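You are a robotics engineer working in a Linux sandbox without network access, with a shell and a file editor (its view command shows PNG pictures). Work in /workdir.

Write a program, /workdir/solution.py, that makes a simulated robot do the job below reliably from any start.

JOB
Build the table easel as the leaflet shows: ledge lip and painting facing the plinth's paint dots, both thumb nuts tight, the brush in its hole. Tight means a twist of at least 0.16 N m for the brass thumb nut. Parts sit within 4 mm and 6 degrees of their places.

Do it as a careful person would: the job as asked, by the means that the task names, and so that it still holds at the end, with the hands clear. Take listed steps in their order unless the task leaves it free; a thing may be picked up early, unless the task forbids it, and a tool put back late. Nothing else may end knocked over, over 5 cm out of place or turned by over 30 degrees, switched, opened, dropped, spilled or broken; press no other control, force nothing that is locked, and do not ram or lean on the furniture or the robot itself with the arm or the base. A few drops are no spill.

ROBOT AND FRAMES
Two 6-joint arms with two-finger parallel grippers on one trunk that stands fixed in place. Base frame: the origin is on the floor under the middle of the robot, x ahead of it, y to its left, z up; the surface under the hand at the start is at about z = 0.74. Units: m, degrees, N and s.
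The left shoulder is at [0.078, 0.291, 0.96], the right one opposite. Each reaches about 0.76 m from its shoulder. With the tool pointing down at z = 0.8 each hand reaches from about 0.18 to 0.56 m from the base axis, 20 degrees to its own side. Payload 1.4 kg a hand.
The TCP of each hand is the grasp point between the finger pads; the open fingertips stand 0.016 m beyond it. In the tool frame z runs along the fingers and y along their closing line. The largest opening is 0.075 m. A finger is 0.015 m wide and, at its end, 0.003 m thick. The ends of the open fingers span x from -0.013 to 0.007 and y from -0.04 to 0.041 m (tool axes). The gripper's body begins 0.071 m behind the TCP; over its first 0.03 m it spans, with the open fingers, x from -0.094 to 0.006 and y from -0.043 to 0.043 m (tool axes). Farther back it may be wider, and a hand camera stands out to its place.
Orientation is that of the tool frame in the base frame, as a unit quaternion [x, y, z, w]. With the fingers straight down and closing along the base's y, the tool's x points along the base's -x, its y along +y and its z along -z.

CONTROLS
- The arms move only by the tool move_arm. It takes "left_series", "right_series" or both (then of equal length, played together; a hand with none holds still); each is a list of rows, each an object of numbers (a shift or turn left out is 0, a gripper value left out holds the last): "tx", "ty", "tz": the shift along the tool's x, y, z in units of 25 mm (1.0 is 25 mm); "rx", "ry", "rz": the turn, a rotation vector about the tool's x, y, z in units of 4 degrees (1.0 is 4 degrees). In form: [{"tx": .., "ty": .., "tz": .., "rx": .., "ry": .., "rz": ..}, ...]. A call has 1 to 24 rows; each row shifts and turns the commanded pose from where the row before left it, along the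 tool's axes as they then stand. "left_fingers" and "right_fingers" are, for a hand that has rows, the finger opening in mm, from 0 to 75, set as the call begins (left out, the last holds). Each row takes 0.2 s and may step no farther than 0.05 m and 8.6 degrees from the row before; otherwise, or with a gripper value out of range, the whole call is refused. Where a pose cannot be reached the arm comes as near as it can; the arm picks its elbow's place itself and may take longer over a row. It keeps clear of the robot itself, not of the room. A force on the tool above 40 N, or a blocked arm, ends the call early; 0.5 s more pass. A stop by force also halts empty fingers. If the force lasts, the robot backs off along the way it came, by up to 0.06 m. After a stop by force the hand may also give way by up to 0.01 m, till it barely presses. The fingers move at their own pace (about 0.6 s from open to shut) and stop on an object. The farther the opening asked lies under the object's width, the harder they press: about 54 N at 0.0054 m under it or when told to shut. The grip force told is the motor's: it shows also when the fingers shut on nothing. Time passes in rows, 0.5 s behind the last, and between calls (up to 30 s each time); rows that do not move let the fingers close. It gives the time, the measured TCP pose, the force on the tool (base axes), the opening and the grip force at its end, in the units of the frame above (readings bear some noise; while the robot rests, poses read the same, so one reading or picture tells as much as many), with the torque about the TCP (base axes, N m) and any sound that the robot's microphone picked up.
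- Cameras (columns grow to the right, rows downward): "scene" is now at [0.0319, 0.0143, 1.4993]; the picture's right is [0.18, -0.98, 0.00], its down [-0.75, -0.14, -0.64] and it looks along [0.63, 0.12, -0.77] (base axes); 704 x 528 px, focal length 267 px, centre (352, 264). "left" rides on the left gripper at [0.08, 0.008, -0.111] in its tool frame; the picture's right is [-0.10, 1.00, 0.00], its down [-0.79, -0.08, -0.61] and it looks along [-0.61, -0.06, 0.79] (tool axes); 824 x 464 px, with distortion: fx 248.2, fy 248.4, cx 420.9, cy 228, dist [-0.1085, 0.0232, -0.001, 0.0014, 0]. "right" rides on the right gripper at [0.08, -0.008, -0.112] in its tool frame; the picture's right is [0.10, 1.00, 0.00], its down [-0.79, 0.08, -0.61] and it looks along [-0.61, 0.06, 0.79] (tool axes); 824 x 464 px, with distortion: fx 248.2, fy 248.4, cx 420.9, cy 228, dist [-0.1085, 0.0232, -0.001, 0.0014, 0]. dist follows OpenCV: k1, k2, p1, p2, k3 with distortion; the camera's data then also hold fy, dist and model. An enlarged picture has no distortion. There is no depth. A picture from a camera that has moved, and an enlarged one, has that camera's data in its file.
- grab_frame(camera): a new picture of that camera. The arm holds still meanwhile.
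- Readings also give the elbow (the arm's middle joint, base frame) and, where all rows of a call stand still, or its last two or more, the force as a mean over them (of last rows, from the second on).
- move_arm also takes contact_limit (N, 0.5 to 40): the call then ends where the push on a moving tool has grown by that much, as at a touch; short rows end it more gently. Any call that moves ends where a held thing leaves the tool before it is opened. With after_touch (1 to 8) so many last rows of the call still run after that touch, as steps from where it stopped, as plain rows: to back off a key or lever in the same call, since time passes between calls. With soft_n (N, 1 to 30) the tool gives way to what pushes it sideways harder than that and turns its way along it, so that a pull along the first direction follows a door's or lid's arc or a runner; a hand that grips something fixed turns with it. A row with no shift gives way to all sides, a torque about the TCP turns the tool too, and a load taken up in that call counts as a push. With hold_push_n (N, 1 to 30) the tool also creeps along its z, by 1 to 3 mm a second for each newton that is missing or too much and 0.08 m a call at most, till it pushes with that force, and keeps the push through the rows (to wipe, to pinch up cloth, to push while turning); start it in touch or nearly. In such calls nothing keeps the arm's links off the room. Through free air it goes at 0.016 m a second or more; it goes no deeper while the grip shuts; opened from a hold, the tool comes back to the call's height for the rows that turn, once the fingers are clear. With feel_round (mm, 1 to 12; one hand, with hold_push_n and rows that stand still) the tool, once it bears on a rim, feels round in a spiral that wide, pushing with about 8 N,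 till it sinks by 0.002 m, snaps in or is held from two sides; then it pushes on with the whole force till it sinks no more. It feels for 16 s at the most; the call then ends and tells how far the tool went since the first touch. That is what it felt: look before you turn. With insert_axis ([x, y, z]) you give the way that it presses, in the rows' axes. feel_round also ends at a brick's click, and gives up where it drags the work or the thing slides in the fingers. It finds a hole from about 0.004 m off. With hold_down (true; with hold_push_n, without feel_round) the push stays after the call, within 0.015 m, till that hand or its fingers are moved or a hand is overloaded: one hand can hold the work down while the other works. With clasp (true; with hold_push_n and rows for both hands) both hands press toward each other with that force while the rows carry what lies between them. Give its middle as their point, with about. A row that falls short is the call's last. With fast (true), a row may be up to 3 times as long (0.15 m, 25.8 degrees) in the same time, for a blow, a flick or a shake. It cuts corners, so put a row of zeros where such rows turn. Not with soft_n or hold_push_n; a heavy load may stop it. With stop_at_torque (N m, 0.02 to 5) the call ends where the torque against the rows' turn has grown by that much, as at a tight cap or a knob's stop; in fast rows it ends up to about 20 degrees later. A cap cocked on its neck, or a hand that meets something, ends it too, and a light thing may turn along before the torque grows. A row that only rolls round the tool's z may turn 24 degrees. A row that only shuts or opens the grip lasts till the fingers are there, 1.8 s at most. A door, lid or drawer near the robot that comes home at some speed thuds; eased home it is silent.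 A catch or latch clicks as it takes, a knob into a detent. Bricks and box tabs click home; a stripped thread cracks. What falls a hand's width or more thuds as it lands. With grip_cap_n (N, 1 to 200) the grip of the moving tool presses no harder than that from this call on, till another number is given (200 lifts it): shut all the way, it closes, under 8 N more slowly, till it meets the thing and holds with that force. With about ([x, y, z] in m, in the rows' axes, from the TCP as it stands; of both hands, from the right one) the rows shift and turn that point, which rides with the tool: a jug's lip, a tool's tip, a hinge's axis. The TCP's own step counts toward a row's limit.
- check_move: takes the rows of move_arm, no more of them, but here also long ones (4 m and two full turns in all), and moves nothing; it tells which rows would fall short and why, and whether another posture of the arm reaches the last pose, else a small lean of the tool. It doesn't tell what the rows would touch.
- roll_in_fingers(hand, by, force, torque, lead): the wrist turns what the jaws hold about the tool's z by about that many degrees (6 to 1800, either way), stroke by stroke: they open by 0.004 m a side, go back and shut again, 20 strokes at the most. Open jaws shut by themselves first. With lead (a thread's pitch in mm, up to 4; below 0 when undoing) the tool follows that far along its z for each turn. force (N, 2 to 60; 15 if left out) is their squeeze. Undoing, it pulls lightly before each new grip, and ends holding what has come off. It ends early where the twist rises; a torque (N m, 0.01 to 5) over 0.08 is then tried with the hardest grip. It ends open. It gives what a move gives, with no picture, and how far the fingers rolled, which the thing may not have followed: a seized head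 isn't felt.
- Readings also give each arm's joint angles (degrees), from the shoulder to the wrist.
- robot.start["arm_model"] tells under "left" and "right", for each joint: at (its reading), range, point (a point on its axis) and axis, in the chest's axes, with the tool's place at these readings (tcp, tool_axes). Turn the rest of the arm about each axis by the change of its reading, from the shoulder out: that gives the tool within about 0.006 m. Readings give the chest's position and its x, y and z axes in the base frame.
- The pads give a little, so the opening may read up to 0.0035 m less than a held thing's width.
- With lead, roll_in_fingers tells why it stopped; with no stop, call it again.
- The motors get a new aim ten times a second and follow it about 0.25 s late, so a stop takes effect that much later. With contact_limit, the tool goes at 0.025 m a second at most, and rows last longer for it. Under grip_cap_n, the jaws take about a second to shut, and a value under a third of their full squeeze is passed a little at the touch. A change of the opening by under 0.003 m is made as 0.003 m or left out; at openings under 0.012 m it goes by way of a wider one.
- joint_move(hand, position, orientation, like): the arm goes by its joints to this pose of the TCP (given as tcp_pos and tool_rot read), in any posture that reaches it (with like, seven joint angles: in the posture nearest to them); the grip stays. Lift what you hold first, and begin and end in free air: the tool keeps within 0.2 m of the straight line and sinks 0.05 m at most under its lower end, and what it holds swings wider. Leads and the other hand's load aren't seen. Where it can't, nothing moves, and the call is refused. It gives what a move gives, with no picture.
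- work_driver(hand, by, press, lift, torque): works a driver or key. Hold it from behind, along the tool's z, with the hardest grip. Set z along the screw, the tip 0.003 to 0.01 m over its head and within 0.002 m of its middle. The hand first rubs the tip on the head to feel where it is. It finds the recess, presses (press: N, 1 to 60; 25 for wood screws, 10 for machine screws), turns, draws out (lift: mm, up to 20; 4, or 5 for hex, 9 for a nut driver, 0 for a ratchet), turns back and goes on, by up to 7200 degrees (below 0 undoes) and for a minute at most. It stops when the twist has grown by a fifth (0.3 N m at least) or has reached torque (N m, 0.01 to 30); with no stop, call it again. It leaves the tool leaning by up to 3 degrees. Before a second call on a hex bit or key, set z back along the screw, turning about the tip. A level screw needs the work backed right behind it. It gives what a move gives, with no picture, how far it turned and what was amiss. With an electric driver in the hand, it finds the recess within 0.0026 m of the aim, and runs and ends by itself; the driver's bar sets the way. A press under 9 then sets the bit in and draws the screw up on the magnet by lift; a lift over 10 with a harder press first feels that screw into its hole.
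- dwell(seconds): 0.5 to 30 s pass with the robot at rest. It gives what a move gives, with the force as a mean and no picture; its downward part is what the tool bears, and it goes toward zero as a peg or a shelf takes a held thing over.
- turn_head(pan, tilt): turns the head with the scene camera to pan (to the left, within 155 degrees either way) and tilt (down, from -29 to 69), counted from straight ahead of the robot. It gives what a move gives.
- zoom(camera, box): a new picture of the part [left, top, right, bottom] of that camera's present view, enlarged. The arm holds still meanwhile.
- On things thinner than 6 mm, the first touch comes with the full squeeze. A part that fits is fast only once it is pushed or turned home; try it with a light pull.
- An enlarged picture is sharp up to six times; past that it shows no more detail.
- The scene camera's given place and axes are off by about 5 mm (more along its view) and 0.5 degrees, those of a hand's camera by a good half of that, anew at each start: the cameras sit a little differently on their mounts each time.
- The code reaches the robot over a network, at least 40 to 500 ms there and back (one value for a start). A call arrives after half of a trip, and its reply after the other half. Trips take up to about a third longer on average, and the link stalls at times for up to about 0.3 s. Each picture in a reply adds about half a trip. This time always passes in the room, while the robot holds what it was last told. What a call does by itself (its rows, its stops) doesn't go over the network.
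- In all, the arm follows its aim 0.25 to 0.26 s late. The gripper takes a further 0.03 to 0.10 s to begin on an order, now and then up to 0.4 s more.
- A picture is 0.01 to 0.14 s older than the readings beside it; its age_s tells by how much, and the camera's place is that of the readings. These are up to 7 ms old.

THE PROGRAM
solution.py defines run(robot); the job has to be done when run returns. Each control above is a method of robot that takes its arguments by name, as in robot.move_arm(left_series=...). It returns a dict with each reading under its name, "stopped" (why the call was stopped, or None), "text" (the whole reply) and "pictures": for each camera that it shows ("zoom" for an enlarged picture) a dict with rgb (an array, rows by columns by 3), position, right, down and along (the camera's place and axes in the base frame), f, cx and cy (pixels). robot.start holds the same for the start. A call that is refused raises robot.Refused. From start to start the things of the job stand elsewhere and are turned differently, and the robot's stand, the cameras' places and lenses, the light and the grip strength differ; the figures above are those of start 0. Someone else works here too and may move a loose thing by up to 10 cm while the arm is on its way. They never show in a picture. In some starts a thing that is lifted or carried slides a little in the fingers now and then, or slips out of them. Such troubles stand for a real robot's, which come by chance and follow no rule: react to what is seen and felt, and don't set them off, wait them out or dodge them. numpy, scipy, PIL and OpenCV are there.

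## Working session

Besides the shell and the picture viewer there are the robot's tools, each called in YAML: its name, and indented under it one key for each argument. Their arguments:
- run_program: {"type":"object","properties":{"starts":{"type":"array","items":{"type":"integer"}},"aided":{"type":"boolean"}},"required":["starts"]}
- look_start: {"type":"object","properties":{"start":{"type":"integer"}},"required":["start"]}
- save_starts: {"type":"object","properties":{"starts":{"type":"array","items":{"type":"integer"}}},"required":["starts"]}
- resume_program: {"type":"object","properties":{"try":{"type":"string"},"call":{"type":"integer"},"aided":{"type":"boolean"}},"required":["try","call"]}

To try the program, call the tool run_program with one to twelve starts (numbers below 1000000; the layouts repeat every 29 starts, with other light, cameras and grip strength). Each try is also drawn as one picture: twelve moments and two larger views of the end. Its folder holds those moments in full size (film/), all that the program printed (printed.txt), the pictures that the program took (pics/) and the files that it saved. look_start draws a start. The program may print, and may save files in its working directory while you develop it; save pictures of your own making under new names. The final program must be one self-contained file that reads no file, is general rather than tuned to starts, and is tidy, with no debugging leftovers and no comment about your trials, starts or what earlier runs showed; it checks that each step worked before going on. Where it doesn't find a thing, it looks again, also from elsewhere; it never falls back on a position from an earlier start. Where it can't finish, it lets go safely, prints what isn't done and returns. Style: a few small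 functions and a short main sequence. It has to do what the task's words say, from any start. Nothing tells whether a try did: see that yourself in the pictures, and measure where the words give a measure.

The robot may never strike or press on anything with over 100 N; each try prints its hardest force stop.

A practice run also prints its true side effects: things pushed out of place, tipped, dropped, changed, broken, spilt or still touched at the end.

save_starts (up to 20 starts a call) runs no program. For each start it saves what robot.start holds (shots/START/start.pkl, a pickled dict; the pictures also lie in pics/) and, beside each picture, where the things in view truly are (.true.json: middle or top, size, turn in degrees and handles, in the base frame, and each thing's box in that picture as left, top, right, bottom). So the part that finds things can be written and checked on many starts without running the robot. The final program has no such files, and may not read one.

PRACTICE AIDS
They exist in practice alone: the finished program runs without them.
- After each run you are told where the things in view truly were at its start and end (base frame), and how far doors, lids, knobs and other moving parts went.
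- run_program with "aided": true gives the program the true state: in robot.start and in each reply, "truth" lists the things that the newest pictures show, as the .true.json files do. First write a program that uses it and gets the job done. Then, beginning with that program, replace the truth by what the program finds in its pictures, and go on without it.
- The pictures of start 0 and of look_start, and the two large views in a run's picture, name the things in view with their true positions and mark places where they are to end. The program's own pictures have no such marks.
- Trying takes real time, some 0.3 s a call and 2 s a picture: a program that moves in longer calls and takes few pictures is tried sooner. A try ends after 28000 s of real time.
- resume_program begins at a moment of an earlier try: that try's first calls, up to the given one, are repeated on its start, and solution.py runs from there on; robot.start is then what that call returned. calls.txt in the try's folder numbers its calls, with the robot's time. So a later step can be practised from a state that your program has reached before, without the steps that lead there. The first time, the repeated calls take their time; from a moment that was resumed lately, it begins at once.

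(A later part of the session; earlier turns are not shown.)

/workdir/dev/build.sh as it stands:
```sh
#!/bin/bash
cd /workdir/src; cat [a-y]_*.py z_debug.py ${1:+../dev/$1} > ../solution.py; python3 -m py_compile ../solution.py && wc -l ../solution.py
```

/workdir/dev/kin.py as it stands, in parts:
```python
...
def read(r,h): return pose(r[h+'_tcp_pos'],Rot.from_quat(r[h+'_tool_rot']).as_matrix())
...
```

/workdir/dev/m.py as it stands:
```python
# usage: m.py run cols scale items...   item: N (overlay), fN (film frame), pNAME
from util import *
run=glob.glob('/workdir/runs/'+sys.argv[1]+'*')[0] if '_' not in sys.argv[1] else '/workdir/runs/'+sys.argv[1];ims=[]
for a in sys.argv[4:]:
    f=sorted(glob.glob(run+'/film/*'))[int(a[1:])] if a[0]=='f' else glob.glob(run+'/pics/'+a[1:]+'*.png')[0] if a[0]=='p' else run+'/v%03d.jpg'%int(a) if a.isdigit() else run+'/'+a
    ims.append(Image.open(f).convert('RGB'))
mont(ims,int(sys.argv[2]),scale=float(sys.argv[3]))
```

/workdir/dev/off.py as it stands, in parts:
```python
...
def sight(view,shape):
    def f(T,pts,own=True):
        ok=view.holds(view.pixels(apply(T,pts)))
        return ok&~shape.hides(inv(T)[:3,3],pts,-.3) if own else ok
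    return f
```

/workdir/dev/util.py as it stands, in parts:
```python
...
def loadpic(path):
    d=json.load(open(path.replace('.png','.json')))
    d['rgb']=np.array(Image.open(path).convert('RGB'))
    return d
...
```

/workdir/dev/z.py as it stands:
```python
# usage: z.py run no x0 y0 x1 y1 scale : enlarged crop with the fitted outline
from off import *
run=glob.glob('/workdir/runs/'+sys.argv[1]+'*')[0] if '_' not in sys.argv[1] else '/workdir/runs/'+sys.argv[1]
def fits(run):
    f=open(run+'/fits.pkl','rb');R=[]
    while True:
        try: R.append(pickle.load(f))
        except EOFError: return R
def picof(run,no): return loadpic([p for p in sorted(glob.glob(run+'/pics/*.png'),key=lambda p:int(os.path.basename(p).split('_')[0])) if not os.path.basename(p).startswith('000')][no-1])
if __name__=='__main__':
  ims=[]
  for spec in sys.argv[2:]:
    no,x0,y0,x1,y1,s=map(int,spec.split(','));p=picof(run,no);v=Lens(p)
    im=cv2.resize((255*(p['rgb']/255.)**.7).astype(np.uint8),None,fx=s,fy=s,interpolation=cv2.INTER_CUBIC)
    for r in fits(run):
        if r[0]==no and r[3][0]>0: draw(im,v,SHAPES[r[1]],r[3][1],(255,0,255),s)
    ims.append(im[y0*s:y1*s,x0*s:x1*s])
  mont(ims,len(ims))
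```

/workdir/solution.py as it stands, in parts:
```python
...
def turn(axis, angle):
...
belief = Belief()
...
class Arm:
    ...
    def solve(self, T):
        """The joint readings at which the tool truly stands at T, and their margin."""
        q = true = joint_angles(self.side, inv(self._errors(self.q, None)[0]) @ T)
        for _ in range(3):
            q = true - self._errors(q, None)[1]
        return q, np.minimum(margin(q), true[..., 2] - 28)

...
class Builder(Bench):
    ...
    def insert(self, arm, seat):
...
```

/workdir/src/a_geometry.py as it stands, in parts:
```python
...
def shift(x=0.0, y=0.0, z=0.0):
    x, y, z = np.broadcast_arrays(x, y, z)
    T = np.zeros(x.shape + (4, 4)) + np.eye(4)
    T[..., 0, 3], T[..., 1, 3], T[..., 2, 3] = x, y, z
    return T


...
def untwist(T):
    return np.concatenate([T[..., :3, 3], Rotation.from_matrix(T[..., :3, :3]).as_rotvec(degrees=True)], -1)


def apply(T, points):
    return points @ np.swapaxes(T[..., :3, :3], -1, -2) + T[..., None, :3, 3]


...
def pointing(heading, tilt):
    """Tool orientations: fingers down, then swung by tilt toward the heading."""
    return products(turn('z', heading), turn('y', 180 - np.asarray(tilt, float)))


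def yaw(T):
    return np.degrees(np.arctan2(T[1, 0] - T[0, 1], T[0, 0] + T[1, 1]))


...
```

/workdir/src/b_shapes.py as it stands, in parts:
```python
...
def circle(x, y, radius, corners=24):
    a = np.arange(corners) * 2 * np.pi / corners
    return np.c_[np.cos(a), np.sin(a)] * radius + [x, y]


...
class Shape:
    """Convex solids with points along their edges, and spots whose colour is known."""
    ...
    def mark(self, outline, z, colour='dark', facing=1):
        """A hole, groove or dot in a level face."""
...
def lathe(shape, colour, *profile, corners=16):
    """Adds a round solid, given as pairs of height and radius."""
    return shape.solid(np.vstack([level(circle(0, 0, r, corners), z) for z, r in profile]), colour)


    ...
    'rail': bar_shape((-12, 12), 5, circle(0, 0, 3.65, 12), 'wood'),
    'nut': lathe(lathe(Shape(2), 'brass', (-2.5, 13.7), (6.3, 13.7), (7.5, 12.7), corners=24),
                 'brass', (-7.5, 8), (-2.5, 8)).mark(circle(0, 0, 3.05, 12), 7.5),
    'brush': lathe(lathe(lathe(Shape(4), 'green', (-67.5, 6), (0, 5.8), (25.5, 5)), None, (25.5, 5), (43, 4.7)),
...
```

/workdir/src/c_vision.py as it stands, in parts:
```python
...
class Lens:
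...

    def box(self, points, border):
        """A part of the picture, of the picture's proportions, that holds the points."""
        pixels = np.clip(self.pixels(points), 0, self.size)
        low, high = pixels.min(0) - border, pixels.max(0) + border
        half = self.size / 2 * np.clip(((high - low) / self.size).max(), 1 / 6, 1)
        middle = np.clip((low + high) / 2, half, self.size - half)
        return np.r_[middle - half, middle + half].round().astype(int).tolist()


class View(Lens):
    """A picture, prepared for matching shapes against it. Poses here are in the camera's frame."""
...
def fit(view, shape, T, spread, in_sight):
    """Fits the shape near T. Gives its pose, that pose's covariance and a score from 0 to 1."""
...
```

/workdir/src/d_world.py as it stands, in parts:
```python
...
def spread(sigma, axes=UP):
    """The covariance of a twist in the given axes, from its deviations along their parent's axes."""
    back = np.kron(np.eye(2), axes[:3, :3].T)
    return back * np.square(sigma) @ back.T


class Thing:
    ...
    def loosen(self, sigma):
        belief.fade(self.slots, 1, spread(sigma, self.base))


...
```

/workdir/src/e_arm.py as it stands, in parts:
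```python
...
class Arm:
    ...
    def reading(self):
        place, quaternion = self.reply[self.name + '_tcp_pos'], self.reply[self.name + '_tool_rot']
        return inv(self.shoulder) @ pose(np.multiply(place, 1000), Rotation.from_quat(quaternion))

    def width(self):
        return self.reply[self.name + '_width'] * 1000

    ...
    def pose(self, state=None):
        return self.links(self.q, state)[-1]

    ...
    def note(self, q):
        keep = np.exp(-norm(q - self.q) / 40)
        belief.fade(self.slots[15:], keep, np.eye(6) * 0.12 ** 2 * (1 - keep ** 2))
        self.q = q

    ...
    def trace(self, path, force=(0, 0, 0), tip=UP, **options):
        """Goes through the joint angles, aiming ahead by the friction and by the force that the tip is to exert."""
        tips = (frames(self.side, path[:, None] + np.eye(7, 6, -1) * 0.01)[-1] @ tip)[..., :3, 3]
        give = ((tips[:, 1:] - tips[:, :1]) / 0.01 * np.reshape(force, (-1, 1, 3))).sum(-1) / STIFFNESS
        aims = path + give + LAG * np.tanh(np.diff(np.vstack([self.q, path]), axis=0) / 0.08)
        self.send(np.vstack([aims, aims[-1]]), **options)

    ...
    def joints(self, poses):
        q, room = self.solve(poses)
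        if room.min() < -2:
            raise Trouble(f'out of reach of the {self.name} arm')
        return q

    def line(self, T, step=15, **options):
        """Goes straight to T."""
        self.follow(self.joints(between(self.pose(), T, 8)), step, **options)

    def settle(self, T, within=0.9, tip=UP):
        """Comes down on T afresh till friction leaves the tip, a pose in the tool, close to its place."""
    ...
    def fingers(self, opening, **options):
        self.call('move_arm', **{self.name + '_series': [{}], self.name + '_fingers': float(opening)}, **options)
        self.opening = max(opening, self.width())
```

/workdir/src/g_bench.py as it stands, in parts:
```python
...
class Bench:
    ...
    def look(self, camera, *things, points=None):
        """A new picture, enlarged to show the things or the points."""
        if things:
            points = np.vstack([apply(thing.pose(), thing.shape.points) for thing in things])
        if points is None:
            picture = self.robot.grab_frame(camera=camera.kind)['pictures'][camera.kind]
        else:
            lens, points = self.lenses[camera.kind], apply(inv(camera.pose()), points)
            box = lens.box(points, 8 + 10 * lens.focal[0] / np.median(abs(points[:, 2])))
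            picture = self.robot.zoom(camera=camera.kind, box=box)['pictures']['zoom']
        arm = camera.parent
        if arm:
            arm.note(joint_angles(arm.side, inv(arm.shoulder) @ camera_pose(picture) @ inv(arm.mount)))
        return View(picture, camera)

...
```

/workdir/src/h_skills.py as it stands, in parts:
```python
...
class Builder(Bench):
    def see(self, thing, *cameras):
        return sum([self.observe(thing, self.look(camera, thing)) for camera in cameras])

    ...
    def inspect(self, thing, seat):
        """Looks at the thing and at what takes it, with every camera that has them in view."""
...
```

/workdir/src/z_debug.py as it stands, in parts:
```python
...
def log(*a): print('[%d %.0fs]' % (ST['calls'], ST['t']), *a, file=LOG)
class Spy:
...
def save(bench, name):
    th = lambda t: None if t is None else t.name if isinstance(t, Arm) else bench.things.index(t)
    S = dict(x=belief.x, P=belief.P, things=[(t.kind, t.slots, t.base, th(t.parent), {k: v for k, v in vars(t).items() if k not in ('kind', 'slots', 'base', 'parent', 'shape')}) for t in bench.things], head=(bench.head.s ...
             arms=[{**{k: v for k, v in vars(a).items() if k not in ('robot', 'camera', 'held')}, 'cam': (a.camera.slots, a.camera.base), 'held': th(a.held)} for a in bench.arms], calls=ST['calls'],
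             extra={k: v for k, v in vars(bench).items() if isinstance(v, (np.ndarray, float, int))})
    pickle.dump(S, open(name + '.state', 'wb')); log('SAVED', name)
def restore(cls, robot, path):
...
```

```bash
cd /workdir; dev/lg 023_start15 "FAIL 0.00" | cut -c1-140 | head -60; tail -24 runs/023_start15/log.txt | cut -c1-150
```

```text
[403 0s] PLAN 0.17838539451534363 right [-0.4 -1.7 12.3 -137.6 -105.6 -12.0] 169.99999999999997
[408 720s]   obs nut right v1 FAIL 0.50 [2.0 -0.9 -3.6 -7.8 -1.0 8.3] -> [476.2 -107.1 750.1]
[410 725s]   search nut scene v2 0.75 [474.9 -106.0 750.1 -6.7 -3.6 156.5]
[413 733s]   obs nut right v3 FAIL 0.48 [4.3 -1.4 -3.4 -4.2 -0.5 -0.2] -> [474.9 -106.0 750.1]
[415 738s]   search nut scene v4 0.73 [475.1 -105.8 750.1 3.1 -4.1 3.1]
[420 747s]   obs nut right v6 FAIL 0.48 [-0.4 0.6 2.9 0.4 -0.7 -0.1] -> [477.9 -106.7 746.2]
[422 753s]   search nut scene v7 0.72 [475.0 -106.1 749.8 -0.7 -4.9 69.8]
[425 760s]   obs nut right v8 FAIL 0.49 [3.5 -2.3 0.8 -1.9 0.9 -0.3] -> [475.0 -106.1 749.8]
[427 765s]   search nut scene v9 0.72 [475.2 -105.9 750.0 3.2 -5.9 -5.3]
[430 772s]   obs nut right v10 FAIL 0.46 [4.3 -1.4 -3.8 -3.8 0.2 -0.2] -> [475.2 -105.9 750.0]
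[433 780s]   search nut scene v11 0.72 [474.8 -106.0 750.3 6.7 -0.7 -114.0]
[438 789s]   obs nut right v13 FAIL 0.43 [-0.6 0.1 3.0 -0.5 0.1 -0.0] -> [478.2 -107.1 745.6]
[440 794s]   search nut scene v14 0.72 [475.0 -105.9 750.1 7.0 1.7 -141.8]
[443 802s]   obs nut right v15 FAIL 0.46 [4.2 -1.2 -2.3 -3.1 -1.8 -0.2] -> [475.0 -105.9 750.1]
[445 807s]   search nut scene v16 0.73 [475.1 -105.9 750.0 1.8 -6.9 43.4]
[448 814s]   obs nut right v17 FAIL 0.47 [4.4 -1.0 -1.9 -2.8 -2.8 -0.3] -> [475.1 -105.9 750.0]
[450 819s]   search nut scene v18 0.73 [475.2 -105.9 750.0 2.6 -4.9 6.6]
[454 828s]   obs nut right v19 FAIL 0.46 [3.4 -2.0 -3.2 -7.8 0.8 -0.3] -> [475.2 -105.9 750.0]
[456 834s]   search nut scene v20 0.73 [474.9 -106.0 750.1 7.0 -0.1 -132.5]
[459 841s]   obs nut right v21 FAIL 0.49 [4.1 -1.2 -1.7 -2.9 0.1 -0.2] -> [474.9 -106.0 750.1]
[461 846s]   search nut scene v22 0.74 [475.1 -105.8 750.1 -2.4 -6.7 103.3]
[464 853s]   obs nut right v23 FAIL 0.46 [2.4 -1.0 0.6 -6.7 0.3 -0.4] -> [475.1 -105.8 750.1]
[466 858s]   search nut scene v24 0.73 [475.0 -106.0 750.1 7.1 0.2 -141.5]
[471 868s]   obs nut right v26 FAIL 0.45 [0.1 0.6 3.6 -0.1 -0.1 -0.0] -> [478.1 -107.2 745.5]
[473 873s]   search nut scene v27 0.73 [475.1 -105.9 750.0 8.5 3.5 -174.7]
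[476 881s]   obs nut right v28 FAIL 0.45 [2.5 -0.6 1.1 -5.5 -1.2 -0.4] -> [475.1 -105.9 750.0]
[478 886s]   search nut scene v29 0.74 [475.1 -106.1 749.9 -0.5 -5.4 45.4]
[481 893s]   obs nut right v30 FAIL 0.45 [2.7 -0.4 0.5 -4.1 -1.1 -0.3] -> [475.1 -106.1 749.9]
[483 899s]   search nut scene v31 0.74 [475.3 -105.9 749.9 7.5 2.3 -146.1]
[488 908s]   obs nut right v33 FAIL 0.47 [0.6 -0.7 0.1 -0.6 0.5 -0.1] -> [478.2 -107.1 745.9]
[490 914s]   search nut scene v34 0.76 [475.0 -106.0 750.1 -4.3 -4.4 112.2]
[493 921s]   obs nut right v35 FAIL 0.47 [2.6 -0.4 -0.2 -5.2 -1.3 -0.2] -> [475.0 -106.0 750.1]
[495 926s]   search nut scene v36 0.70 [474.9 -106.1 750.1 1.9 -5.2 -5.6]
[504 941s]   obs nut right v39 FAIL 0.47 [0.0 -0.8 -0.4 -0.9 0.5 0.0] -> [475.3 -105.5 785.2]
[509 950s]   obs nut right v42 FAIL 0.37 [-0.3 0.9 1.7 -0.6 -0.2 0.1] -> [394.0 -42.0 971.1]
[509 950s]   inspect nut 2 [0.0 -3.5 27.6] [-0.7 1.2 -0.1]
[514 962s]   settle 4 [0.9 0.4 0.2] [-0.1 0.0 -0.1] droop [-0.1 -0.6 0.6 -0.2 -0.1 -0.1]
[515 962s]   obs upright scene v43 FAIL 0.50 [0.1 0.6 -0.1 0.1 -0.0 0.0] -> [394.2 -38.8 848.1]
[517 962s]   obs nut right v45 FAIL 0.38 [-0.4 1.0 1.8 -0.6 -0.0 0.0] -> [395.1 -38.3 963.1]
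[517 962s]   inspect nut 2 [1.3 0.3 19.6] [0.0 0.2 0.2]
[518 966s]   settle 1 [0.7 0.2 0.3] [0.2 0.1 -0.1] droop [-0.1 -0.7 0.8 -0.3 -0.0 -0.0]
[519 966s]   obs upright scene v46 FAIL 0.50 [0.1 0.6 -0.1 0.1 -0.0 0.0] -> [394.2 -38.7 848.1]
[521 966s]   obs nut right v48 FAIL 0.42 [-0.4 1.1 2.0 -0.6 -0.4 -0.3] -> [395.2 -39.2 964.0]
[521 966s]   inspect nut 2 [1.4 -0.5 20.5] [0.1 0.3 0.2]
[523 972s]   settle 2 [-0.3 -0.4 0.8] [-0.1 0.1 0.1] droop [0.0 -0.5 0.4 -0.2 -0.0 -0.1]
[524 972s]   obs upright scene v49 FAIL 0.49 [0.1 0.6 -0.1 0.1 -0.0 0.0] -> [394.2 -38.7 848.1]
[526 972s]   obs nut right v51 FAIL 0.39 [-0.4 1.2 2.1 -0.5 -0.2 -0.0] -> [393.5 -39.4 964.3]
[526 972s]   inspect nut 2 [-0.3 -0.8 20.8] [0.0 0.1 0.0]
[526 972s] SAVED above
[527 975s]   press [6] {} -> [-0.4 -0.2 8.3] [0.1 -0.1 -0.1] [3.7, 2.3, 3.1]
[530 975s]   obs nut right v54 FAIL 0.44 [0.1 0.6 1.0 -0.3 -0.0 -0.2] -> [393.8 -38.3 951.7]
[530 975s]   inspect nut 2 [-0.0 0.3 8.2] [-0.1 0.0 0.0]
[531 980s]   press [6 1 2] {} -> [-1.8 1.0 8.2] [0.0 -0.2 0.2] [-0.8, -0.3, -0.2]
[534 980s]   obs nut right v57 FAIL 0.47 [0.1 0.7 1.0 -0.4 -0.1 -0.2] -> [392.5 -37.6 951.3]
[534 980s]   inspect nut 2 [-1.3 1.0 7.8] [-0.1 -0.1 0.3]
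[534 980s] [392.0 -36.8 969.9 -103.9 -137.6 -10.3] 170.00455513431703 -74.15410843393617 [28.8 26.4 76.1 72.0 80.5 105.3]
[534 980s] SAVED onstud
[537 984s]   obs upright scene v58 FAIL 0.47 [0.1 0.7 -0.1 0.1 -0.0 0.1] -> [394.2 -38.7 848.1]
[539 984s]   inspect nut 3 [-1.3 1.5 8.3] [-0.5 -0.6 0.2]
[539 984s] SAVED released
[528 975s]   obs nut scene v52 OK 0.68 [-0.5 0.2 -0.4 -0.0 -0.0 0.1] -> [393.4 -38.6 951.8]
[529 975s]   obs upright left v53 FAIL 0.00 [-0.0 0.0 -0.0 -0.0 -0.0 -0.0] -> [394.2 -38.7 848.1]
[529 975s]   obs nut left v53 OK 0.71 [-0.5 0.7 -0.5 -0.3 0.1 0.0] -> [393.3 -38.5 951.6]
[530 975s]   obs upright right v54 FAIL 0.00 [-0.0 0.0 0.0 -0.0 -0.0 -0.0] -> [394.2 -38.7 848.1]
[530 975s]   obs nut right v54 FAIL 0.44 [0.1 0.6 1.0 -0.3 -0.0 -0.2] -> [393.8 -38.3 951.7]
[530 975s]   inspect nut 2 [-0.0 0.3 8.2] [-0.1 0.0 0.0]
[531 980s]   press [6 1 2] {} -> [-1.8 1.0 8.2] [0.0 -0.2 0.2] [-0.8, -0.3, -0.2]
[532 980s]   obs upright scene v55 OK 0.51 [0.0 0.4 -0.1 0.3 -0.1 0.0] -> [394.2 -38.7 848.1]
[532 980s]   obs nut scene v55 OK 0.69 [0.1 -0.3 0.1 -0.1 -0.0 0.1] -> [392.1 -37.6 951.7]
[533 980s]   obs upright left v56 FAIL 0.00 [-0.0 0.0 0.0 0.0 0.0 -0.0] -> [394.2 -38.7 848.1]
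[533 980s]   obs nut left v56 OK 0.70 [-0.3 0.4 -0.3 -0.4 -0.0 -0.1] -> [392.0 -37.6 951.7]
[534 980s]   obs upright right v57 FAIL 0.00 [-0.0 0.0 -0.0 0.0 0.0 0.0] -> [394.2 -38.7 848.1]
[534 980s]   obs nut right v57 FAIL 0.47 [0.1 0.7 1.0 -0.4 -0.1 -0.2] -> [392.5 -37.6 951.3]
[534 980s]   inspect nut 2 [-1.3 1.0 7.8] [-0.1 -0.1 0.3]
[534 980s] [392.0 -36.8 969.9 -103.9 -137.6 -10.3] 170.00455513431703 -74.15410843393617 [28.8 26.4 76.1 72.0 80.5 105.3]
[534 980s] SAVED onstud
[537 984s]   obs upright scene v58 FAIL 0.47 [0.1 0.7 -0.1 0.1 -0.0 0.1] -> [394.2 -38.7 848.1]
[537 984s]   obs nut scene v58 OK 0.68 [-0.0 0.0 0.4 -1.0 -1.5 0.0] -> [392.1 -37.6 951.9]
[538 984s]   obs upright left v59 FAIL 0.00 [0.0 -0.0 0.0 -0.0 0.0 -0.0] -> [394.2 -38.7 848.1]
[538 984s]   obs nut left v59 OK 0.77 [0.5 1.0 -0.8 0.8 1.1 0.0] -> [392.3 -37.1 951.5]
[539 984s]   obs upright right v60 FAIL 0.00 [-0.0 0.0 0.0 -0.0 -0.0 0.0] -> [394.2 -38.7 848.1]
[539 984s]   obs nut right v60 OK 0.52 [0.5 0.9 2.5 -0.6 0.2 0.0] -> [392.5 -37.0 951.8]
[539 984s]   inspect nut 3 [-1.3 1.5 8.3] [-0.5 -0.6 0.2]
[539 984s] SAVED released
```

```bash
cd /workdir/dev; python3 m.py 023_start15 3 0.6 1 13 39 56 59 60
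```

```text
(no output)
```

View /tmp/m.png

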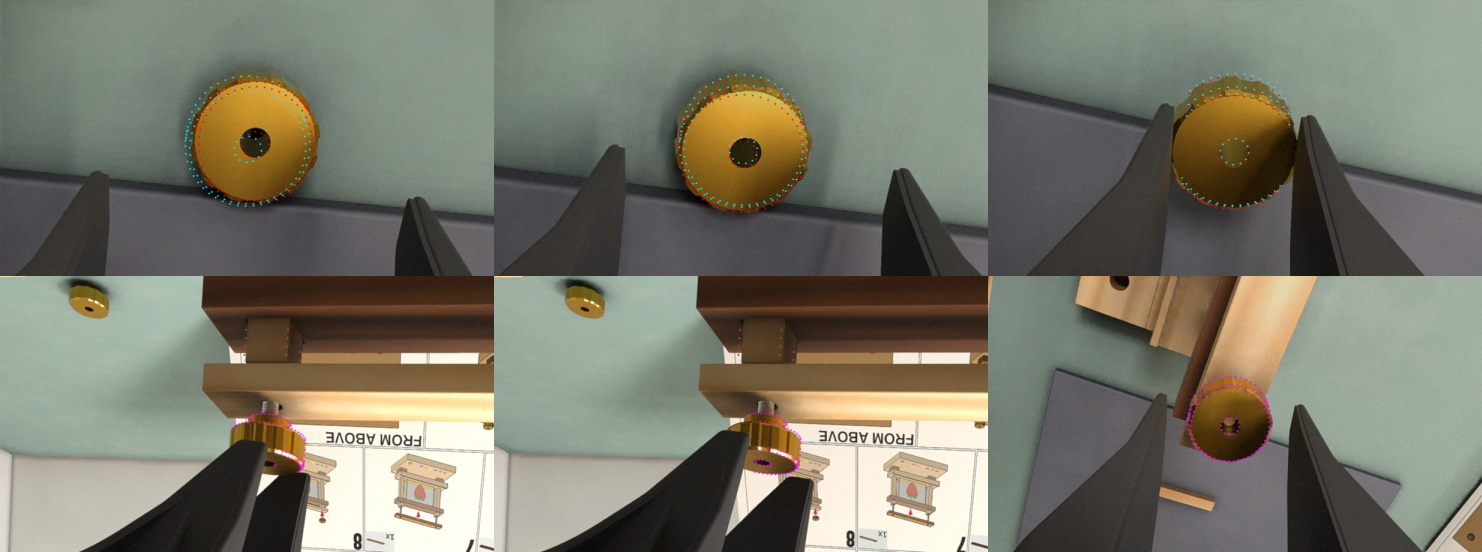

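```bash
cd /workdir/dev; cat off.py; python3 z.py 023_start15 13,280,100,540,380,2 56,360,170,560,370,3 59,360,170,560,370,3
```

```text
from util import *
import time
for f in sorted(glob.glob('/workdir/src/[a-f]_*.py')): exec(compile(open(f).read(),f,'exec'))
def campose(p): return pose(np.array(p['position'])*1000,Rotation.from_matrix(np.array([p['right'],p['down'],p['along']]).T))
KIND={'assembly leaflet':'leaflet','easel plinth':'plinth','easel upright':'upright','square spacer':'spacer','easel ledge':'ledge','painted canvas':'canvas','grooved clamp bar':'clamp bar','top rail':'rail','brass thumb nut':'nut','chubby brush':'brush','ledge board':'bar board','upright board':'upright board'}
def truth(ts):
    out=[]
    for t in ts:
        k=KIND.get(t['name'])
        if not k: continue
        c=np.array(t['centre'])*1000;T=shift(*c)@turn('z',t['yaw']+90)
        if k=='plinth': T=T@shift(z=13)
        if k=='ledge': T=T@shift(11,0,-2)
        if 'board' in k: T[2,3]=740;T=T@(shift(131) if 'bar' in k else shift(120,-60))
        if k=='upright': T=T@turn('x',90)
        out.append((k,T,t))
    return out
def draw(im,view,shape,T,col=(255,0,255),s=1):
    e=shape.edges[showing(shape.edges,T)];e=e[~shape.hides(inv(T)[:3,3],e[:,0],-.3)]
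    for x,y in (view.pixels(apply(T,e[:,0]))+.5)*s-.5:
        if abs(x)+abs(y)<9999: cv2.circle(im,(int(x*16),int(y*16)),10,col,-1,cv2.LINE_AA,4)
def sight(view,shape):
    def f(T,pts,own=True):
        ok=view.holds(view.pixels(apply(T,pts)))
        return ok&~shape.hides(inv(T)[:3,3],pts,-.3) if own else ok
    return f
```

View /tmp/m.png

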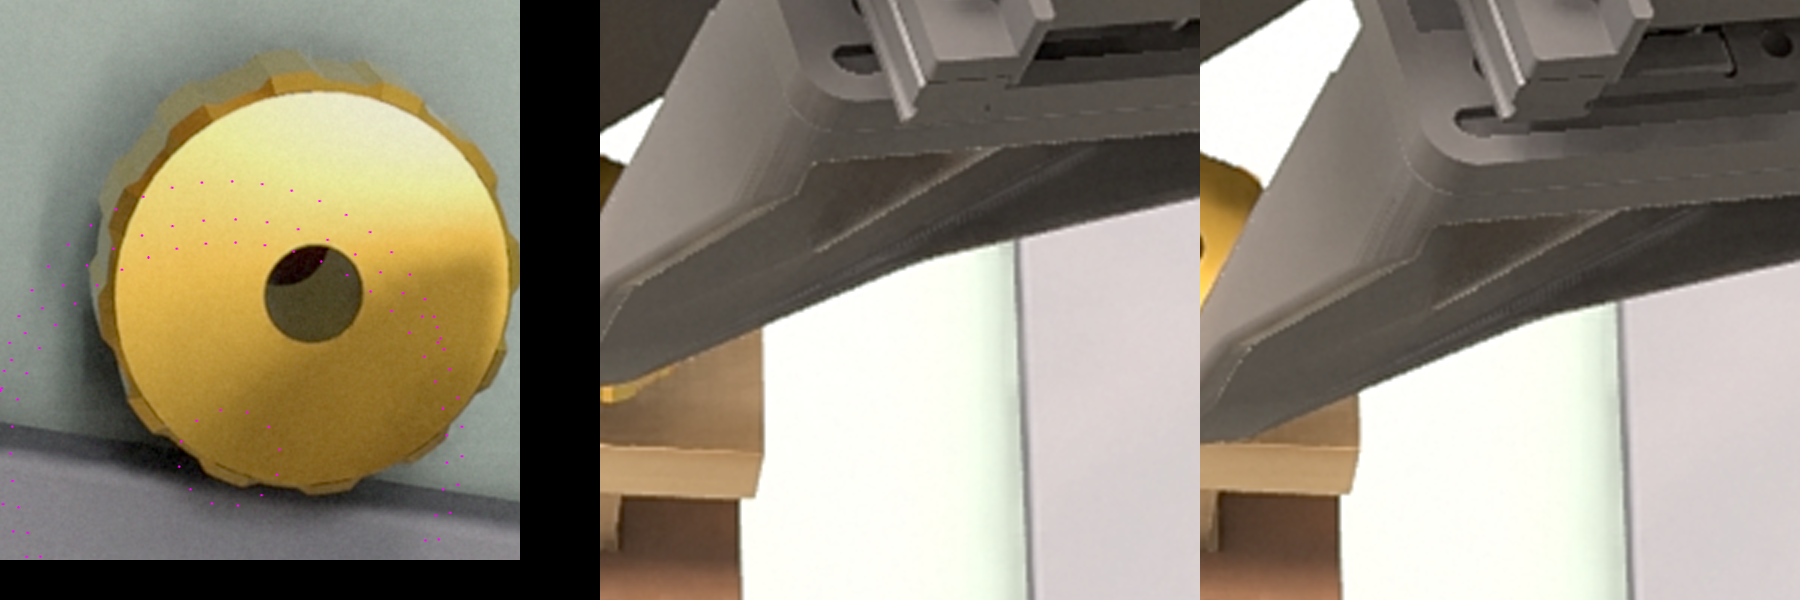

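```bash
cd /workdir/runs/023_start15; ls pics | grep png | tr '\n' ' '; cat ../../dev/util.py; head -5 calls.txt; tail -3 calls.txt | cut -c1-200
```

```text
465_zoom.png 470_zoom.png 472_zoom.png 475_zoom.png 478_zoom.png 481_zoom.png 483_zoom.png 485_zoom.png 488_zoom.png 490_zoom.png 493_zoom.png 497_zoom.png 500_zoom.png 502_zoom.png 504_zoom.png 507_zoom.png 509_zoom.png 512_zoom.png 514_zoom.png 519_zoom.png 521_zoom.png 524_zoom.png 526_zoom.png 529_zoom.png 531_zoom.png 535_zoom.png 537_zoom.png 539_zoom.png 542_zoom.png 544_zoom.png 547_zoom.png 549_zoom.png 552_zoom.png 554_zoom.png 557_zoom.png 560_zoom.png 562_zoom.png 565_zoom.png 567_zoom.png 571_zoom.png 574_zoom.png 575_zoom.png 576_zoom.png 583_zoom.png 584_zoom.png 585_zoom.png 587_zoom.png 588_zoom.png 589_zoom.png 592_zoom.png 593_zoom.png 594_zoom.png 596_zoom.png 597_zoom.png 598_zoom.png 600_zoom.png 601_zoom.png 602_zoom.png 605_zoom.png 606_zoom.png 607_zoom.png import sys,json,pickle,glob,os
sys.path.insert(0,'/workdir/dev')
import numpy as np, cv2
from PIL import Image
np.set_printoptions(precision=2,suppress=True,linewidth=170)
def loadpic(path):
    d=json.load(open(path.replace('.png','.json')))
    d['rgb']=np.array(Image.open(path).convert('RGB'))
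    return d
def proj(p,X):
    R=np.array([p['right'],p['down'],p['along']]); c=(X-np.array(p['position']))@R.T
    x,y=c[...,0]/c[...,2],c[...,1]/c[...,2]
    if 'dist' in p:
        k1,k2,p1,p2,k3=p['dist'];r=x*x+y*y;g=1+k1*r+k2*r*r
        x,y=x*g+2*p1*x*y+p2*(r+2*x*x),y*g+p1*(r+2*y*y)+2*p2*x*y
    return np.stack([p['f']*x+p['cx'],p.get('fy',p['f'])*y+p['cy']],-1)
def ortho(p,c,z,hx,hy,res=0.00025):
    xs=c[0]+np.arange(hx,-hx,-res);ys=c[1]+np.arange(hy,-hy,-res)
    X=np.stack([*np.meshgrid(xs,ys,indexing='ij'),np.full((len(xs),len(ys)),z)],-1)
    u=proj(p,X).astype(np.float32)
    return cv2.remap(p['rgb'],u[...,0],u[...,1],cv2.INTER_CUBIC)
def mont(ims,cols,path='/tmp/m.png',scale=1):
    ims=[np.asarray(i) for i in ims]
    if scale!=1: ims=[cv2.resize(i,None,fx=scale,fy=scale,interpolation=cv2.INTER_AREA) for i in ims]
    h=max(i.shape[0] for i in ims);w=max(i.shape[1] for i in ims);rows=(len(ims)+cols-1)//cols
    m=np.zeros((h*rows,w*cols,3),np.uint8)
    for j,i in enumerate(ims): m[j//cols*h:j//cols*h+i.shape[0],j%cols*w:j%cols*w+i.shape[1]]=i if i.ndim==3 else i[...,None]
    Image.fromarray(m).save(path)
1 3.5 s move_arm
2 6.5 s move_arm
3 6.8 s zoom
4 7.4 s zoom
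5 7.8 s zoom
537 984.7 s zoom
538 985.4 s zoom
539 985.9 s zoom
```

```bash
cd /workdir/dev; python3 - <<'E'
s=open('z.py').read()
s=s.replace("def picof(run,no): return loadpic([p for p in sorted(glob.glob(run+'/pics/*.png'),key=lambda p:int(os.path.basename(p).split('_')[0])) if not os.path.basename(p).startswith('000')][no-1])",
"def picof(run,no):\n    k=lambda p:int(os.path.basename(p).split('_')[0]);L=sorted(glob.glob(run+'/pics/*.png'),key=k)\n    return loadpic([p for p in L if k(p)!=k(L[0])][no-1])")
open('z.py','w').write(s)
E
python3 z.py 023_start15 39,280,100,540,380,2 56,360,170,560,370,3 59,360,170,560,370,3
```

```text
(no output)
```

View /tmp/m.png

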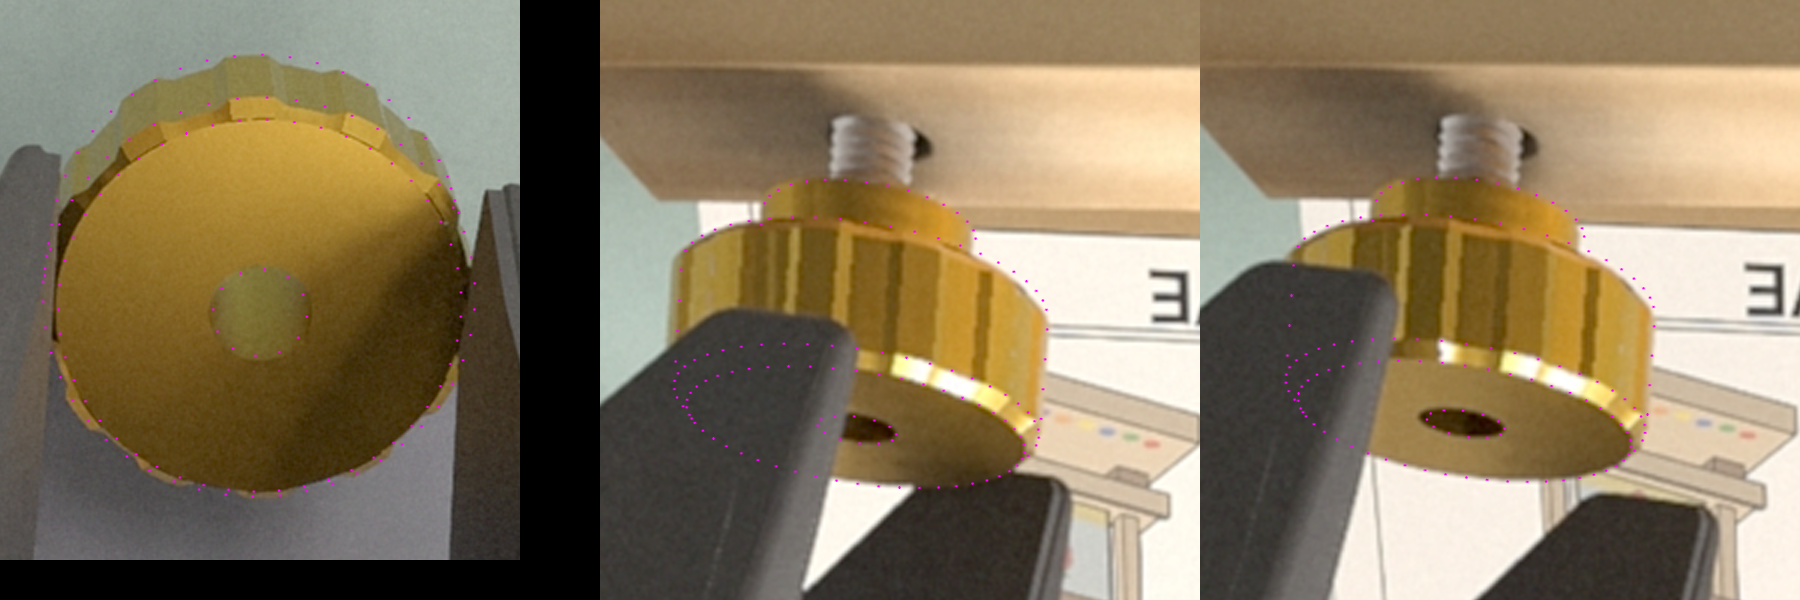

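```bash
cd /workdir/dev; cat > v8.py <<'E'
from z import *
R=[r for r in fits(run) if r[1]=='nut' and r[2]!='scene']
def small(p,k):
    p=dict(p);p['rgb']=cv2.resize(p['rgb'],None,fx=k,fy=k,interpolation=cv2.INTER_AREA);p['f']*=k;p['cx']=(p['cx']+.5)*k-.5;p['cy']=(p['cy']+.5)*k-.5;p.pop('fy',None);return p
def nut(r,top,hole,low):
    return lathe(lathe(Shape(2), 'brass', *low, (6.4, r), (7.5, top), corners=24),'brass', (-7.5, 7.8), (-2.5, 7.8)).mark(circle(0, 0, hole, 16), 7.5)
R=[r for r in R if r[0] in (1,3,6,13,26,33,38,39,42,44,56,59,60)]
for res in (2,3,4):
  V=[View(small(picof(run,r[0]),min(1,res/(r[4]['f']/r[3][1][2,3]))),None) for r in R]
  for r0,top,hole,low in ((13.7,12.7,3.05,[(-2.5,13.7)]),(13.6,12.7,3.15,[(-2.5,12.7),(-1.4,13.6)]),(13.7,12.9,3.2,[(-2.5,12.9),(-1.4,13.7)]),(13.4,12.6,3.1,[(-2.5,12.6),(-1.4,13.4)]),(13.5,12.4,3.1,[(-2.5,12.4),(-1.4,13.5)])):
    sh=nut(r0,top,hole,low);out=[]
    for r,v in zip(R,V):
        T,_,s=fit(v,sh,r[3][1],spread([1,1,1,2,2,2]),sight(v,sh));out.append((s,T[2,3]-r[3][1][2,3]))
    out=np.array(out);print(res,r0,top,hole,out[:,0],'%.2f'%out[:,0].mean(),'%.1f'%out[:,1].mean())
E
python3 v8.py 023_start15
```

```text
2 13.7 12.7 3.05 [0.51 0.54 0.63 0.65 0.7  0.55 0.71 0.69 0.73 0.64 0.6  0.7  0.78] 0.65 -0.3
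2 13.6 12.7 3.15 [0.55 0.6  0.69 0.61 0.72 0.57 0.81 0.73 0.79 0.59 0.63 0.71 0.83] 0.68 -0.5
2 13.7 12.9 3.2 [0.62 0.6  0.76 0.78 0.77 0.62 0.87 0.73 0.84 0.67 0.67 0.77 0.82] 0.73 -0.7
2 13.4 12.6 3.1 [0.54 0.59 0.66 0.57 0.7  0.47 0.8  0.76 0.88 0.63 0.65 0.74 0.8 ] 0.68 -0.7
2 13.5 12.4 3.1 [0.56 0.53 0.4  0.54 0.57 0.57 0.72 0.67 0.75 0.59 0.6  0.69 0.75] 0.61 -0.6
3 13.7 12.7 3.05 [0.49 0.46 0.54 0.56 0.51 0.49 0.7  0.59 0.55 0.55 0.49 0.57 0.51] 0.54 -0.5
3 13.6 12.7 3.15 [0.42 0.46 0.59 0.46 0.52 0.52 0.7  0.71 0.62 0.55 0.54 0.67 0.55] 0.56 -0.6
3 13.7 12.9 3.2 [0.58 0.53 0.7  0.64 0.67 0.49 0.73 0.75 0.73 0.59 0.6  0.72 0.8 ] 0.66 -0.8
3 13.4 12.6 3.1 [0.45 0.34 0.48 0.47 0.44 0.4  0.71 0.71 0.66 0.54 0.54 0.66 0.76] 0.55 -0.9
3 13.5 12.4 3.1 [0.48 0.43 0.44 0.44 0.41 0.53 0.69 0.58 0.53 0.52 0.5  0.63 0.43] 0.51 -0.7
4 13.7 12.7 3.05 [0.43 0.43 0.39 0.36 0.46 0.45 0.62 0.55 0.5  0.48 0.46 0.55 0.43] 0.47 -0.2
4 13.6 12.7 3.15 [0.47 0.44 0.45 0.47 0.48 0.47 0.61 0.59 0.58 0.53 0.47 0.65 0.65] 0.53 -0.5
4 13.7 12.9 3.2 [0.51 0.39 0.57 0.53 0.6  0.43 0.62 0.71 0.64 0.56 0.5  0.66 0.76] 0.58 -0.8
4 13.4 12.6 3.1 [0.42 0.32 0.43 0.44 0.34 0.35 0.66 0.63 0.59 0.5  0.43 0.61 0.73] 0.50 -1.0
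4 13.5 12.4 3.1 [0.47 0.42 0.43 0.41 0.38 0.43 0.64 0.56 0.52 0.4  0.44 0.55 0.46] 0.47 -0.6
```

```bash
cd /workdir/dev; python3 - <<'E'
s=open('v8.py').read()
s=s.replace("for res in (2,3,4)","for res in (2,2.5)")
a=s.index("((13.7,12.7,3.05");b=s.index("):\n    sh=")
s=s[:a]+"[(r,t,h,[(-2.5,t),(-1.5,r)]) for r,t,h in ((13.7,13,3.2),(13.7,13,3.3),(13.7,13.1,3.2),(13.8,13.2,3.3),(13.5,13,3.2),(13.9,13,3.2))]"+s[b+0:].replace("):\n    sh=",":\n    sh=",1)
open('v8.py','w').write(s)
E
python3 v8.py 023_start15
```

```text
2 13.7 13 3.2 [0.64 0.64 0.78 0.78 0.77 0.67 0.86 0.76 0.84 0.67 0.68 0.77 0.81] 0.74 -0.5
2 13.7 13 3.3 [0.64 0.64 0.76 0.79 0.77 0.64 0.87 0.74 0.84 0.64 0.67 0.77 0.81] 0.74 -0.4
2 13.7 13.1 3.2 [0.69 0.73 0.8  0.73 0.79 0.65 0.86 0.77 0.87 0.65 0.69 0.77 0.79] 0.75 -0.3
2 13.8 13.2 3.3 [0.71 0.68 0.79 0.76 0.78 0.73 0.84 0.8  0.82 0.63 0.66 0.77 0.82] 0.75 -0.1
2 13.5 13 3.2 [0.81 0.69 0.77 0.69 0.75 0.67 0.86 0.8  0.9  0.67 0.67 0.75 0.84] 0.76 -0.4
2 13.9 13 3.2 [0.66 0.59 0.72 0.81 0.77 0.65 0.77 0.73 0.8  0.59 0.62 0.74 0.82] 0.71 -0.4
2.5 13.7 13 3.2 [0.58 0.68 0.77 0.75 0.7  0.53 0.79 0.73 0.74 0.64 0.62 0.74 0.8 ] 0.70 -0.6
2.5 13.7 13 3.3 [0.63 0.65 0.76 0.75 0.7  0.57 0.78 0.72 0.77 0.64 0.62 0.74 0.79] 0.70 -0.5
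2.5 13.7 13.1 3.2 [0.64 0.67 0.79 0.74 0.72 0.61 0.77 0.68 0.75 0.64 0.63 0.73 0.8 ] 0.71 -0.3
2.5 13.8 13.2 3.3 [0.66 0.65 0.79 0.75 0.73 0.73 0.77 0.72 0.72 0.62 0.61 0.73 0.8 ] 0.71 -0.1
2.5 13.5 13 3.2 [0.7  0.53 0.73 0.64 0.7  0.64 0.76 0.76 0.81 0.62 0.59 0.71 0.75] 0.69 -0.4
2.5 13.9 13 3.2 [0.66 0.59 0.71 0.75 0.67 0.63 0.69 0.69 0.73 0.57 0.61 0.69 0.75] 0.67 -0.5
```

```bash
cd /workdir; python3 - <<'E'
s=open('src/b_shapes.py').read()
s=s.replace("""(-2.5, 13.7), (6.3, 13.7), (7.5, 12.7), corners=24),
                 'brass', (-7.5, 8), (-2.5, 8)).mark(circle(0, 0, 3.05, 12), 7.5),""","""(-2.5, 13.1), (-1.5, 13.65), (6.4, 13.65), (7.5, 13.1), corners=24),
                 'brass', (-7.5, 7.8), (-2.5, 7.8)).mark(circle(0, 0, 3.25, 16), 7.5),""")
open('src/b_shapes.py','w').write(s)
s=open('src/c_vision.py').read()
s=s.replace('''    def box(self, points, border):
        """A part of the picture, of the picture's proportions, that holds the points."""
        pixels = np.clip(self.pixels(points), 0, self.size)
        low, high = pixels.min(0) - border, pixels.max(0) + border
        half = self.size / 2 * np.clip(((high - low) / self.size).max(), 1 / 6, 1)
''','''    def box(self, points):
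        """A part of the picture that holds the points and shows them no finer than the shapes are modelled."""
        pixels, scale = np.clip(self.pixels(points), 0, self.size), self.focal[0] / np.median(abs(points[:, 2]))
        low, high = pixels.min(0) - 8 - 10 * scale, pixels.max(0) + 8 + 10 * scale
        half = self.size / 2 * np.clip(max(*(high - low) / self.size, scale / 2.4), 1 / 6, 1)
''')
open('src/c_vision.py','w').write(s)
s=open('src/g_bench.py').read()
s=s.replace('''            lens, points = self.lenses[camera.kind], apply(inv(camera.pose()), points)
            box = lens.box(points, 8 + 10 * lens.focal[0] / np.median(abs(points[:, 2])))
''','''            box = self.lenses[camera.kind].box(apply(inv(camera.pose()), points))
''')
open('src/g_bench.py','w').write(s)
E
cat > dev/e3.py <<'E'
def run(robot):
    robot=Spy(robot)
    try:
        b=restore(Builder,robot,'/workdir/runs/023_start15/released.state')
        thing=b.parts[10];arm=b.arms[1];seat=b.seat_now
        def top(h): return shift(*thing.pose()[:3,3])@pointing(h,0)[0]@shift(z=-11)
        arm.line(top(90),5);arm.settle(top(90));b.inspect(thing,seat)
        for by,f in ((90,10),(360,10),(720,10)):
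            p0=arm.pose();q0=arm.q
            r=robot.roll_in_fingers(hand='right',by=by,force=f,lead=1.0,torque=0.28)
            arm.reply=r;arm.note(np.array(r['right_joint angles'])[[0,1,3,4,5,6]]);arm.aim=arm.reading()
            log(r['text'] if by==90 else {k:v for k,v in r.items() if not k.startswith(('left','right','chest','text','head'))},untwist(inv(p0)@arm.pose()),arm.q-q0,arm.width())
            thing.loosen([1,1,2,1,1,0]);b.inspect(thing,seat)
    except Exception: log(traceback.format_exc());print('EXC')
E
dev/build.sh e3.py
```

```text
1349 ../solution.py
```

resume_program:
  try: "023_start15"
  call: 539

```text
start 15: the program ran to its end; ended at 986 s after 0 calls; force stops 0; side effects: none; picture: runs/024_start15/film.png
truly, at the start (base frame, m): easel upright middle [0.375, -0.258, 0.764], turned -80.0 degrees; square spacer middle [0.336, -0.154, 0.76], turned -88.0 degrees; easel upright middle [0.435, -0.258, 0.764], turned -80.0 degrees; square spacer middle [0.491, -0.312, 0.76], turned -105.0 degrees; easel ledge middle [0.355, 0.344, 0.766], turned -93.0 degrees; painted canvas middle [0.582, 0.331, 0.798], turned -93.0 degrees; grooved clamp bar middle [0.436, 0.369, 0.764], turned -103.0 degrees; top rail middle [0.506, 0.335, 0.761], turned -93.0 degrees; chubby brush middle [0.575, -0.315, 0.815], turned -90.0 degrees; brass thumb nut middle [0.48, -0.109, 0.747], turned 41.0 degrees; brass thumb nut middle [0.661, -0.29, 0.747], turned 60.0 degrees; easel plinth middle [0.475, 0.045, 0.753], turned -90.0 degrees; upright board middle [0.455, -0.255, 0.755], turned -90.0 degrees; ledge board middle [0.451, 0.338, 0.751], turned -93.0 degrees
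truly, at the end (base frame, m): easel upright middle [0.397, 0.13, 0.849], turned 0.0 degrees; easel upright middle [0.398, -0.04, 0.849], turned 1.0 degrees; easel ledge middle [0.387, 0.044, 0.8], turned -90.0 degrees; grooved clamp bar middle [0.398, 0.044, 0.901], turned 90.0 degrees; top rail middle [0.398, 0.045, 0.931], turned -90.0 degrees; chubby brush middle [0.575, -0.315, 0.815], turned -90.0 degrees; brass thumb nut middle [0.398, -0.04, 0.95], turned 48.0 degrees; brass thumb nut middle [0.661, -0.29, 0.747], turned 60.0 degrees; easel plinth middle [0.372, 0.045, 0.753], turned -90.0 degrees; upright board middle [0.455, -0.255, 0.755], turned -90.0 degrees; easel leaflet middle [0.788, 0.018, 0.873], turned -93.0 degrees
EXC
```

```bash
cd /workdir; tail -12 runs/024_start15/log.txt | cut -c1-200; cat > /tmp/a.py <<'E'
import sys;sys.path.insert(0,'/workdir')
import os;os.chdir('/tmp')
from solution import *
b=restore(Builder,None,'/workdir/runs/023_start15/released.state')
thing=b.parts[10];arm=b.arms[1]
print(thing.pose()[:3,3],arm.pose()[:3,3],arm.q,belief.x[arm.slots])
for t in (0,3,6,10):
  print(t,arm.solve(shift(*thing.pose()[:3,3])@turn('z',40)@turn('y',-t)@pointing(np.arange(-100,120,15),0)@shift(z=-11))[1])
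E
python3 /tmp/a.py
```

```text
[539 0s] Traceback (most recent call last):
  File "solution.py", line 1342, in run
    arm.line(top(90),5);arm.settle(top(90));b.inspect(thing,seat)
    ~~~~~~~~^^^^^^^^^^^
  File "solution.py", line 754, in line
    self.follow(self.joints(between(self.pose(), T, 8)), step, **options)
                ~~~~~~~~~~~^^^^^^^^^^^^^^^^^^^^^^^^^^^^
  File "solution.py", line 749, in joints
    raise Trouble(f'out of reach of the {self.name} arm')
<run_path>.Trouble: out of reach of the right arm

[392.5 -37.0 951.8] [392.3 -36.8 970.0] [28.8 26.3 76.1 72.0 80.5 105.3] [5.1 1.7 0.7 -0.4 -1.0 -0.0 0.0 0.2 0.3 1.4 -0.8 -2.1 0.3 0.9 1.0 -0.0 0.2 0.2 0.1 0.0 -0.0]
0 [8.6 6.7 4.5 2.3 0.1 -1.8 -2.9 -3.0 -2.0 -0.2 1.9 4.2 6.4 8.3 10.0]
3 [13.6 11.9 9.9 8.0 6.2 4.8 4.0 3.9 4.6 6.0 7.7 9.7 11.6 13.4 14.2]
6 [18.5 16.9 15.1 13.4 11.8 10.6 9.9 9.8 10.4 11.6 13.1 14.8 16.6 18.3 14.3]
10 [24.0 23.3 21.7 20.1 18.8 17.7 17.1 17.1 17.6 18.6 19.9 21.5 23.1 24.6 14.5]
```

```bash
cd /workdir; cat > dev/e3.py <<'E'
def run(robot):
    robot=Spy(robot)
    try:
        b=restore(Builder,robot,'/workdir/runs/023_start15/released.state')
        thing=b.parts[10];arm=b.arms[1];seat=b.seat_now
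        def tool(h,dz=0): return shift(*thing.pose()[:3,3])@shift(z=dz+2.5)@pointing(h,13)@shift(z=-11)
        H=np.linspace(120,-60,23)
        arm.fingers(42)
        for k in range(16):
            arm.trace(arm.joints(tool(H[::-1] if k else np.linspace(-74,120,24))))
            e0=(arm.pose()-tool(H[0])[0])[:3,3]
            arm.fingers(0,grip_cap_n=10.0);w=arm.width();g=arm.reply['right_grip_force'];m0=arm.reply['right_moment']
            e1=(arm.pose()-tool(H[0])[0])[:3,3]
            try: arm.trace(arm.joints(shift(z=np.linspace(0,-.5,23))@tool(H)),stop_at_torque=0.1);st=None
            except Trouble as e: st=e
            log(k,'e',e0,e1,(arm.pose()-tool(H[-1])[0])[:3,3],'w %.1f g %.1f'%(w,g),m0,arm.reply['right_moment'],arm.reply['right_ft_force'],'h %.1f'%yaw(arm.pose()@turn('y',180)),st)
            h=yaw(arm.pose()@turn('y',180))
            arm.trace(arm.q[None]);arm.fingers(42)
            thing.base=shift(z=-.5)@thing.base
            if k%2 or st: thing.loosen([1,1,1,1,1,0]);b.see(thing,b.arms[0].camera);log('nut',thing.pose()[:3,3])
            if st: save(b,'stop%d'%k)
            if st and k>10: break
            if st: arm.trace(arm.joints(tool(np.linspace(h,-60,20))))
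    except Exception: log(traceback.format_exc());print('EXC')
E
dev/build.sh e3.py
```

```text
1359 ../solution.py
```

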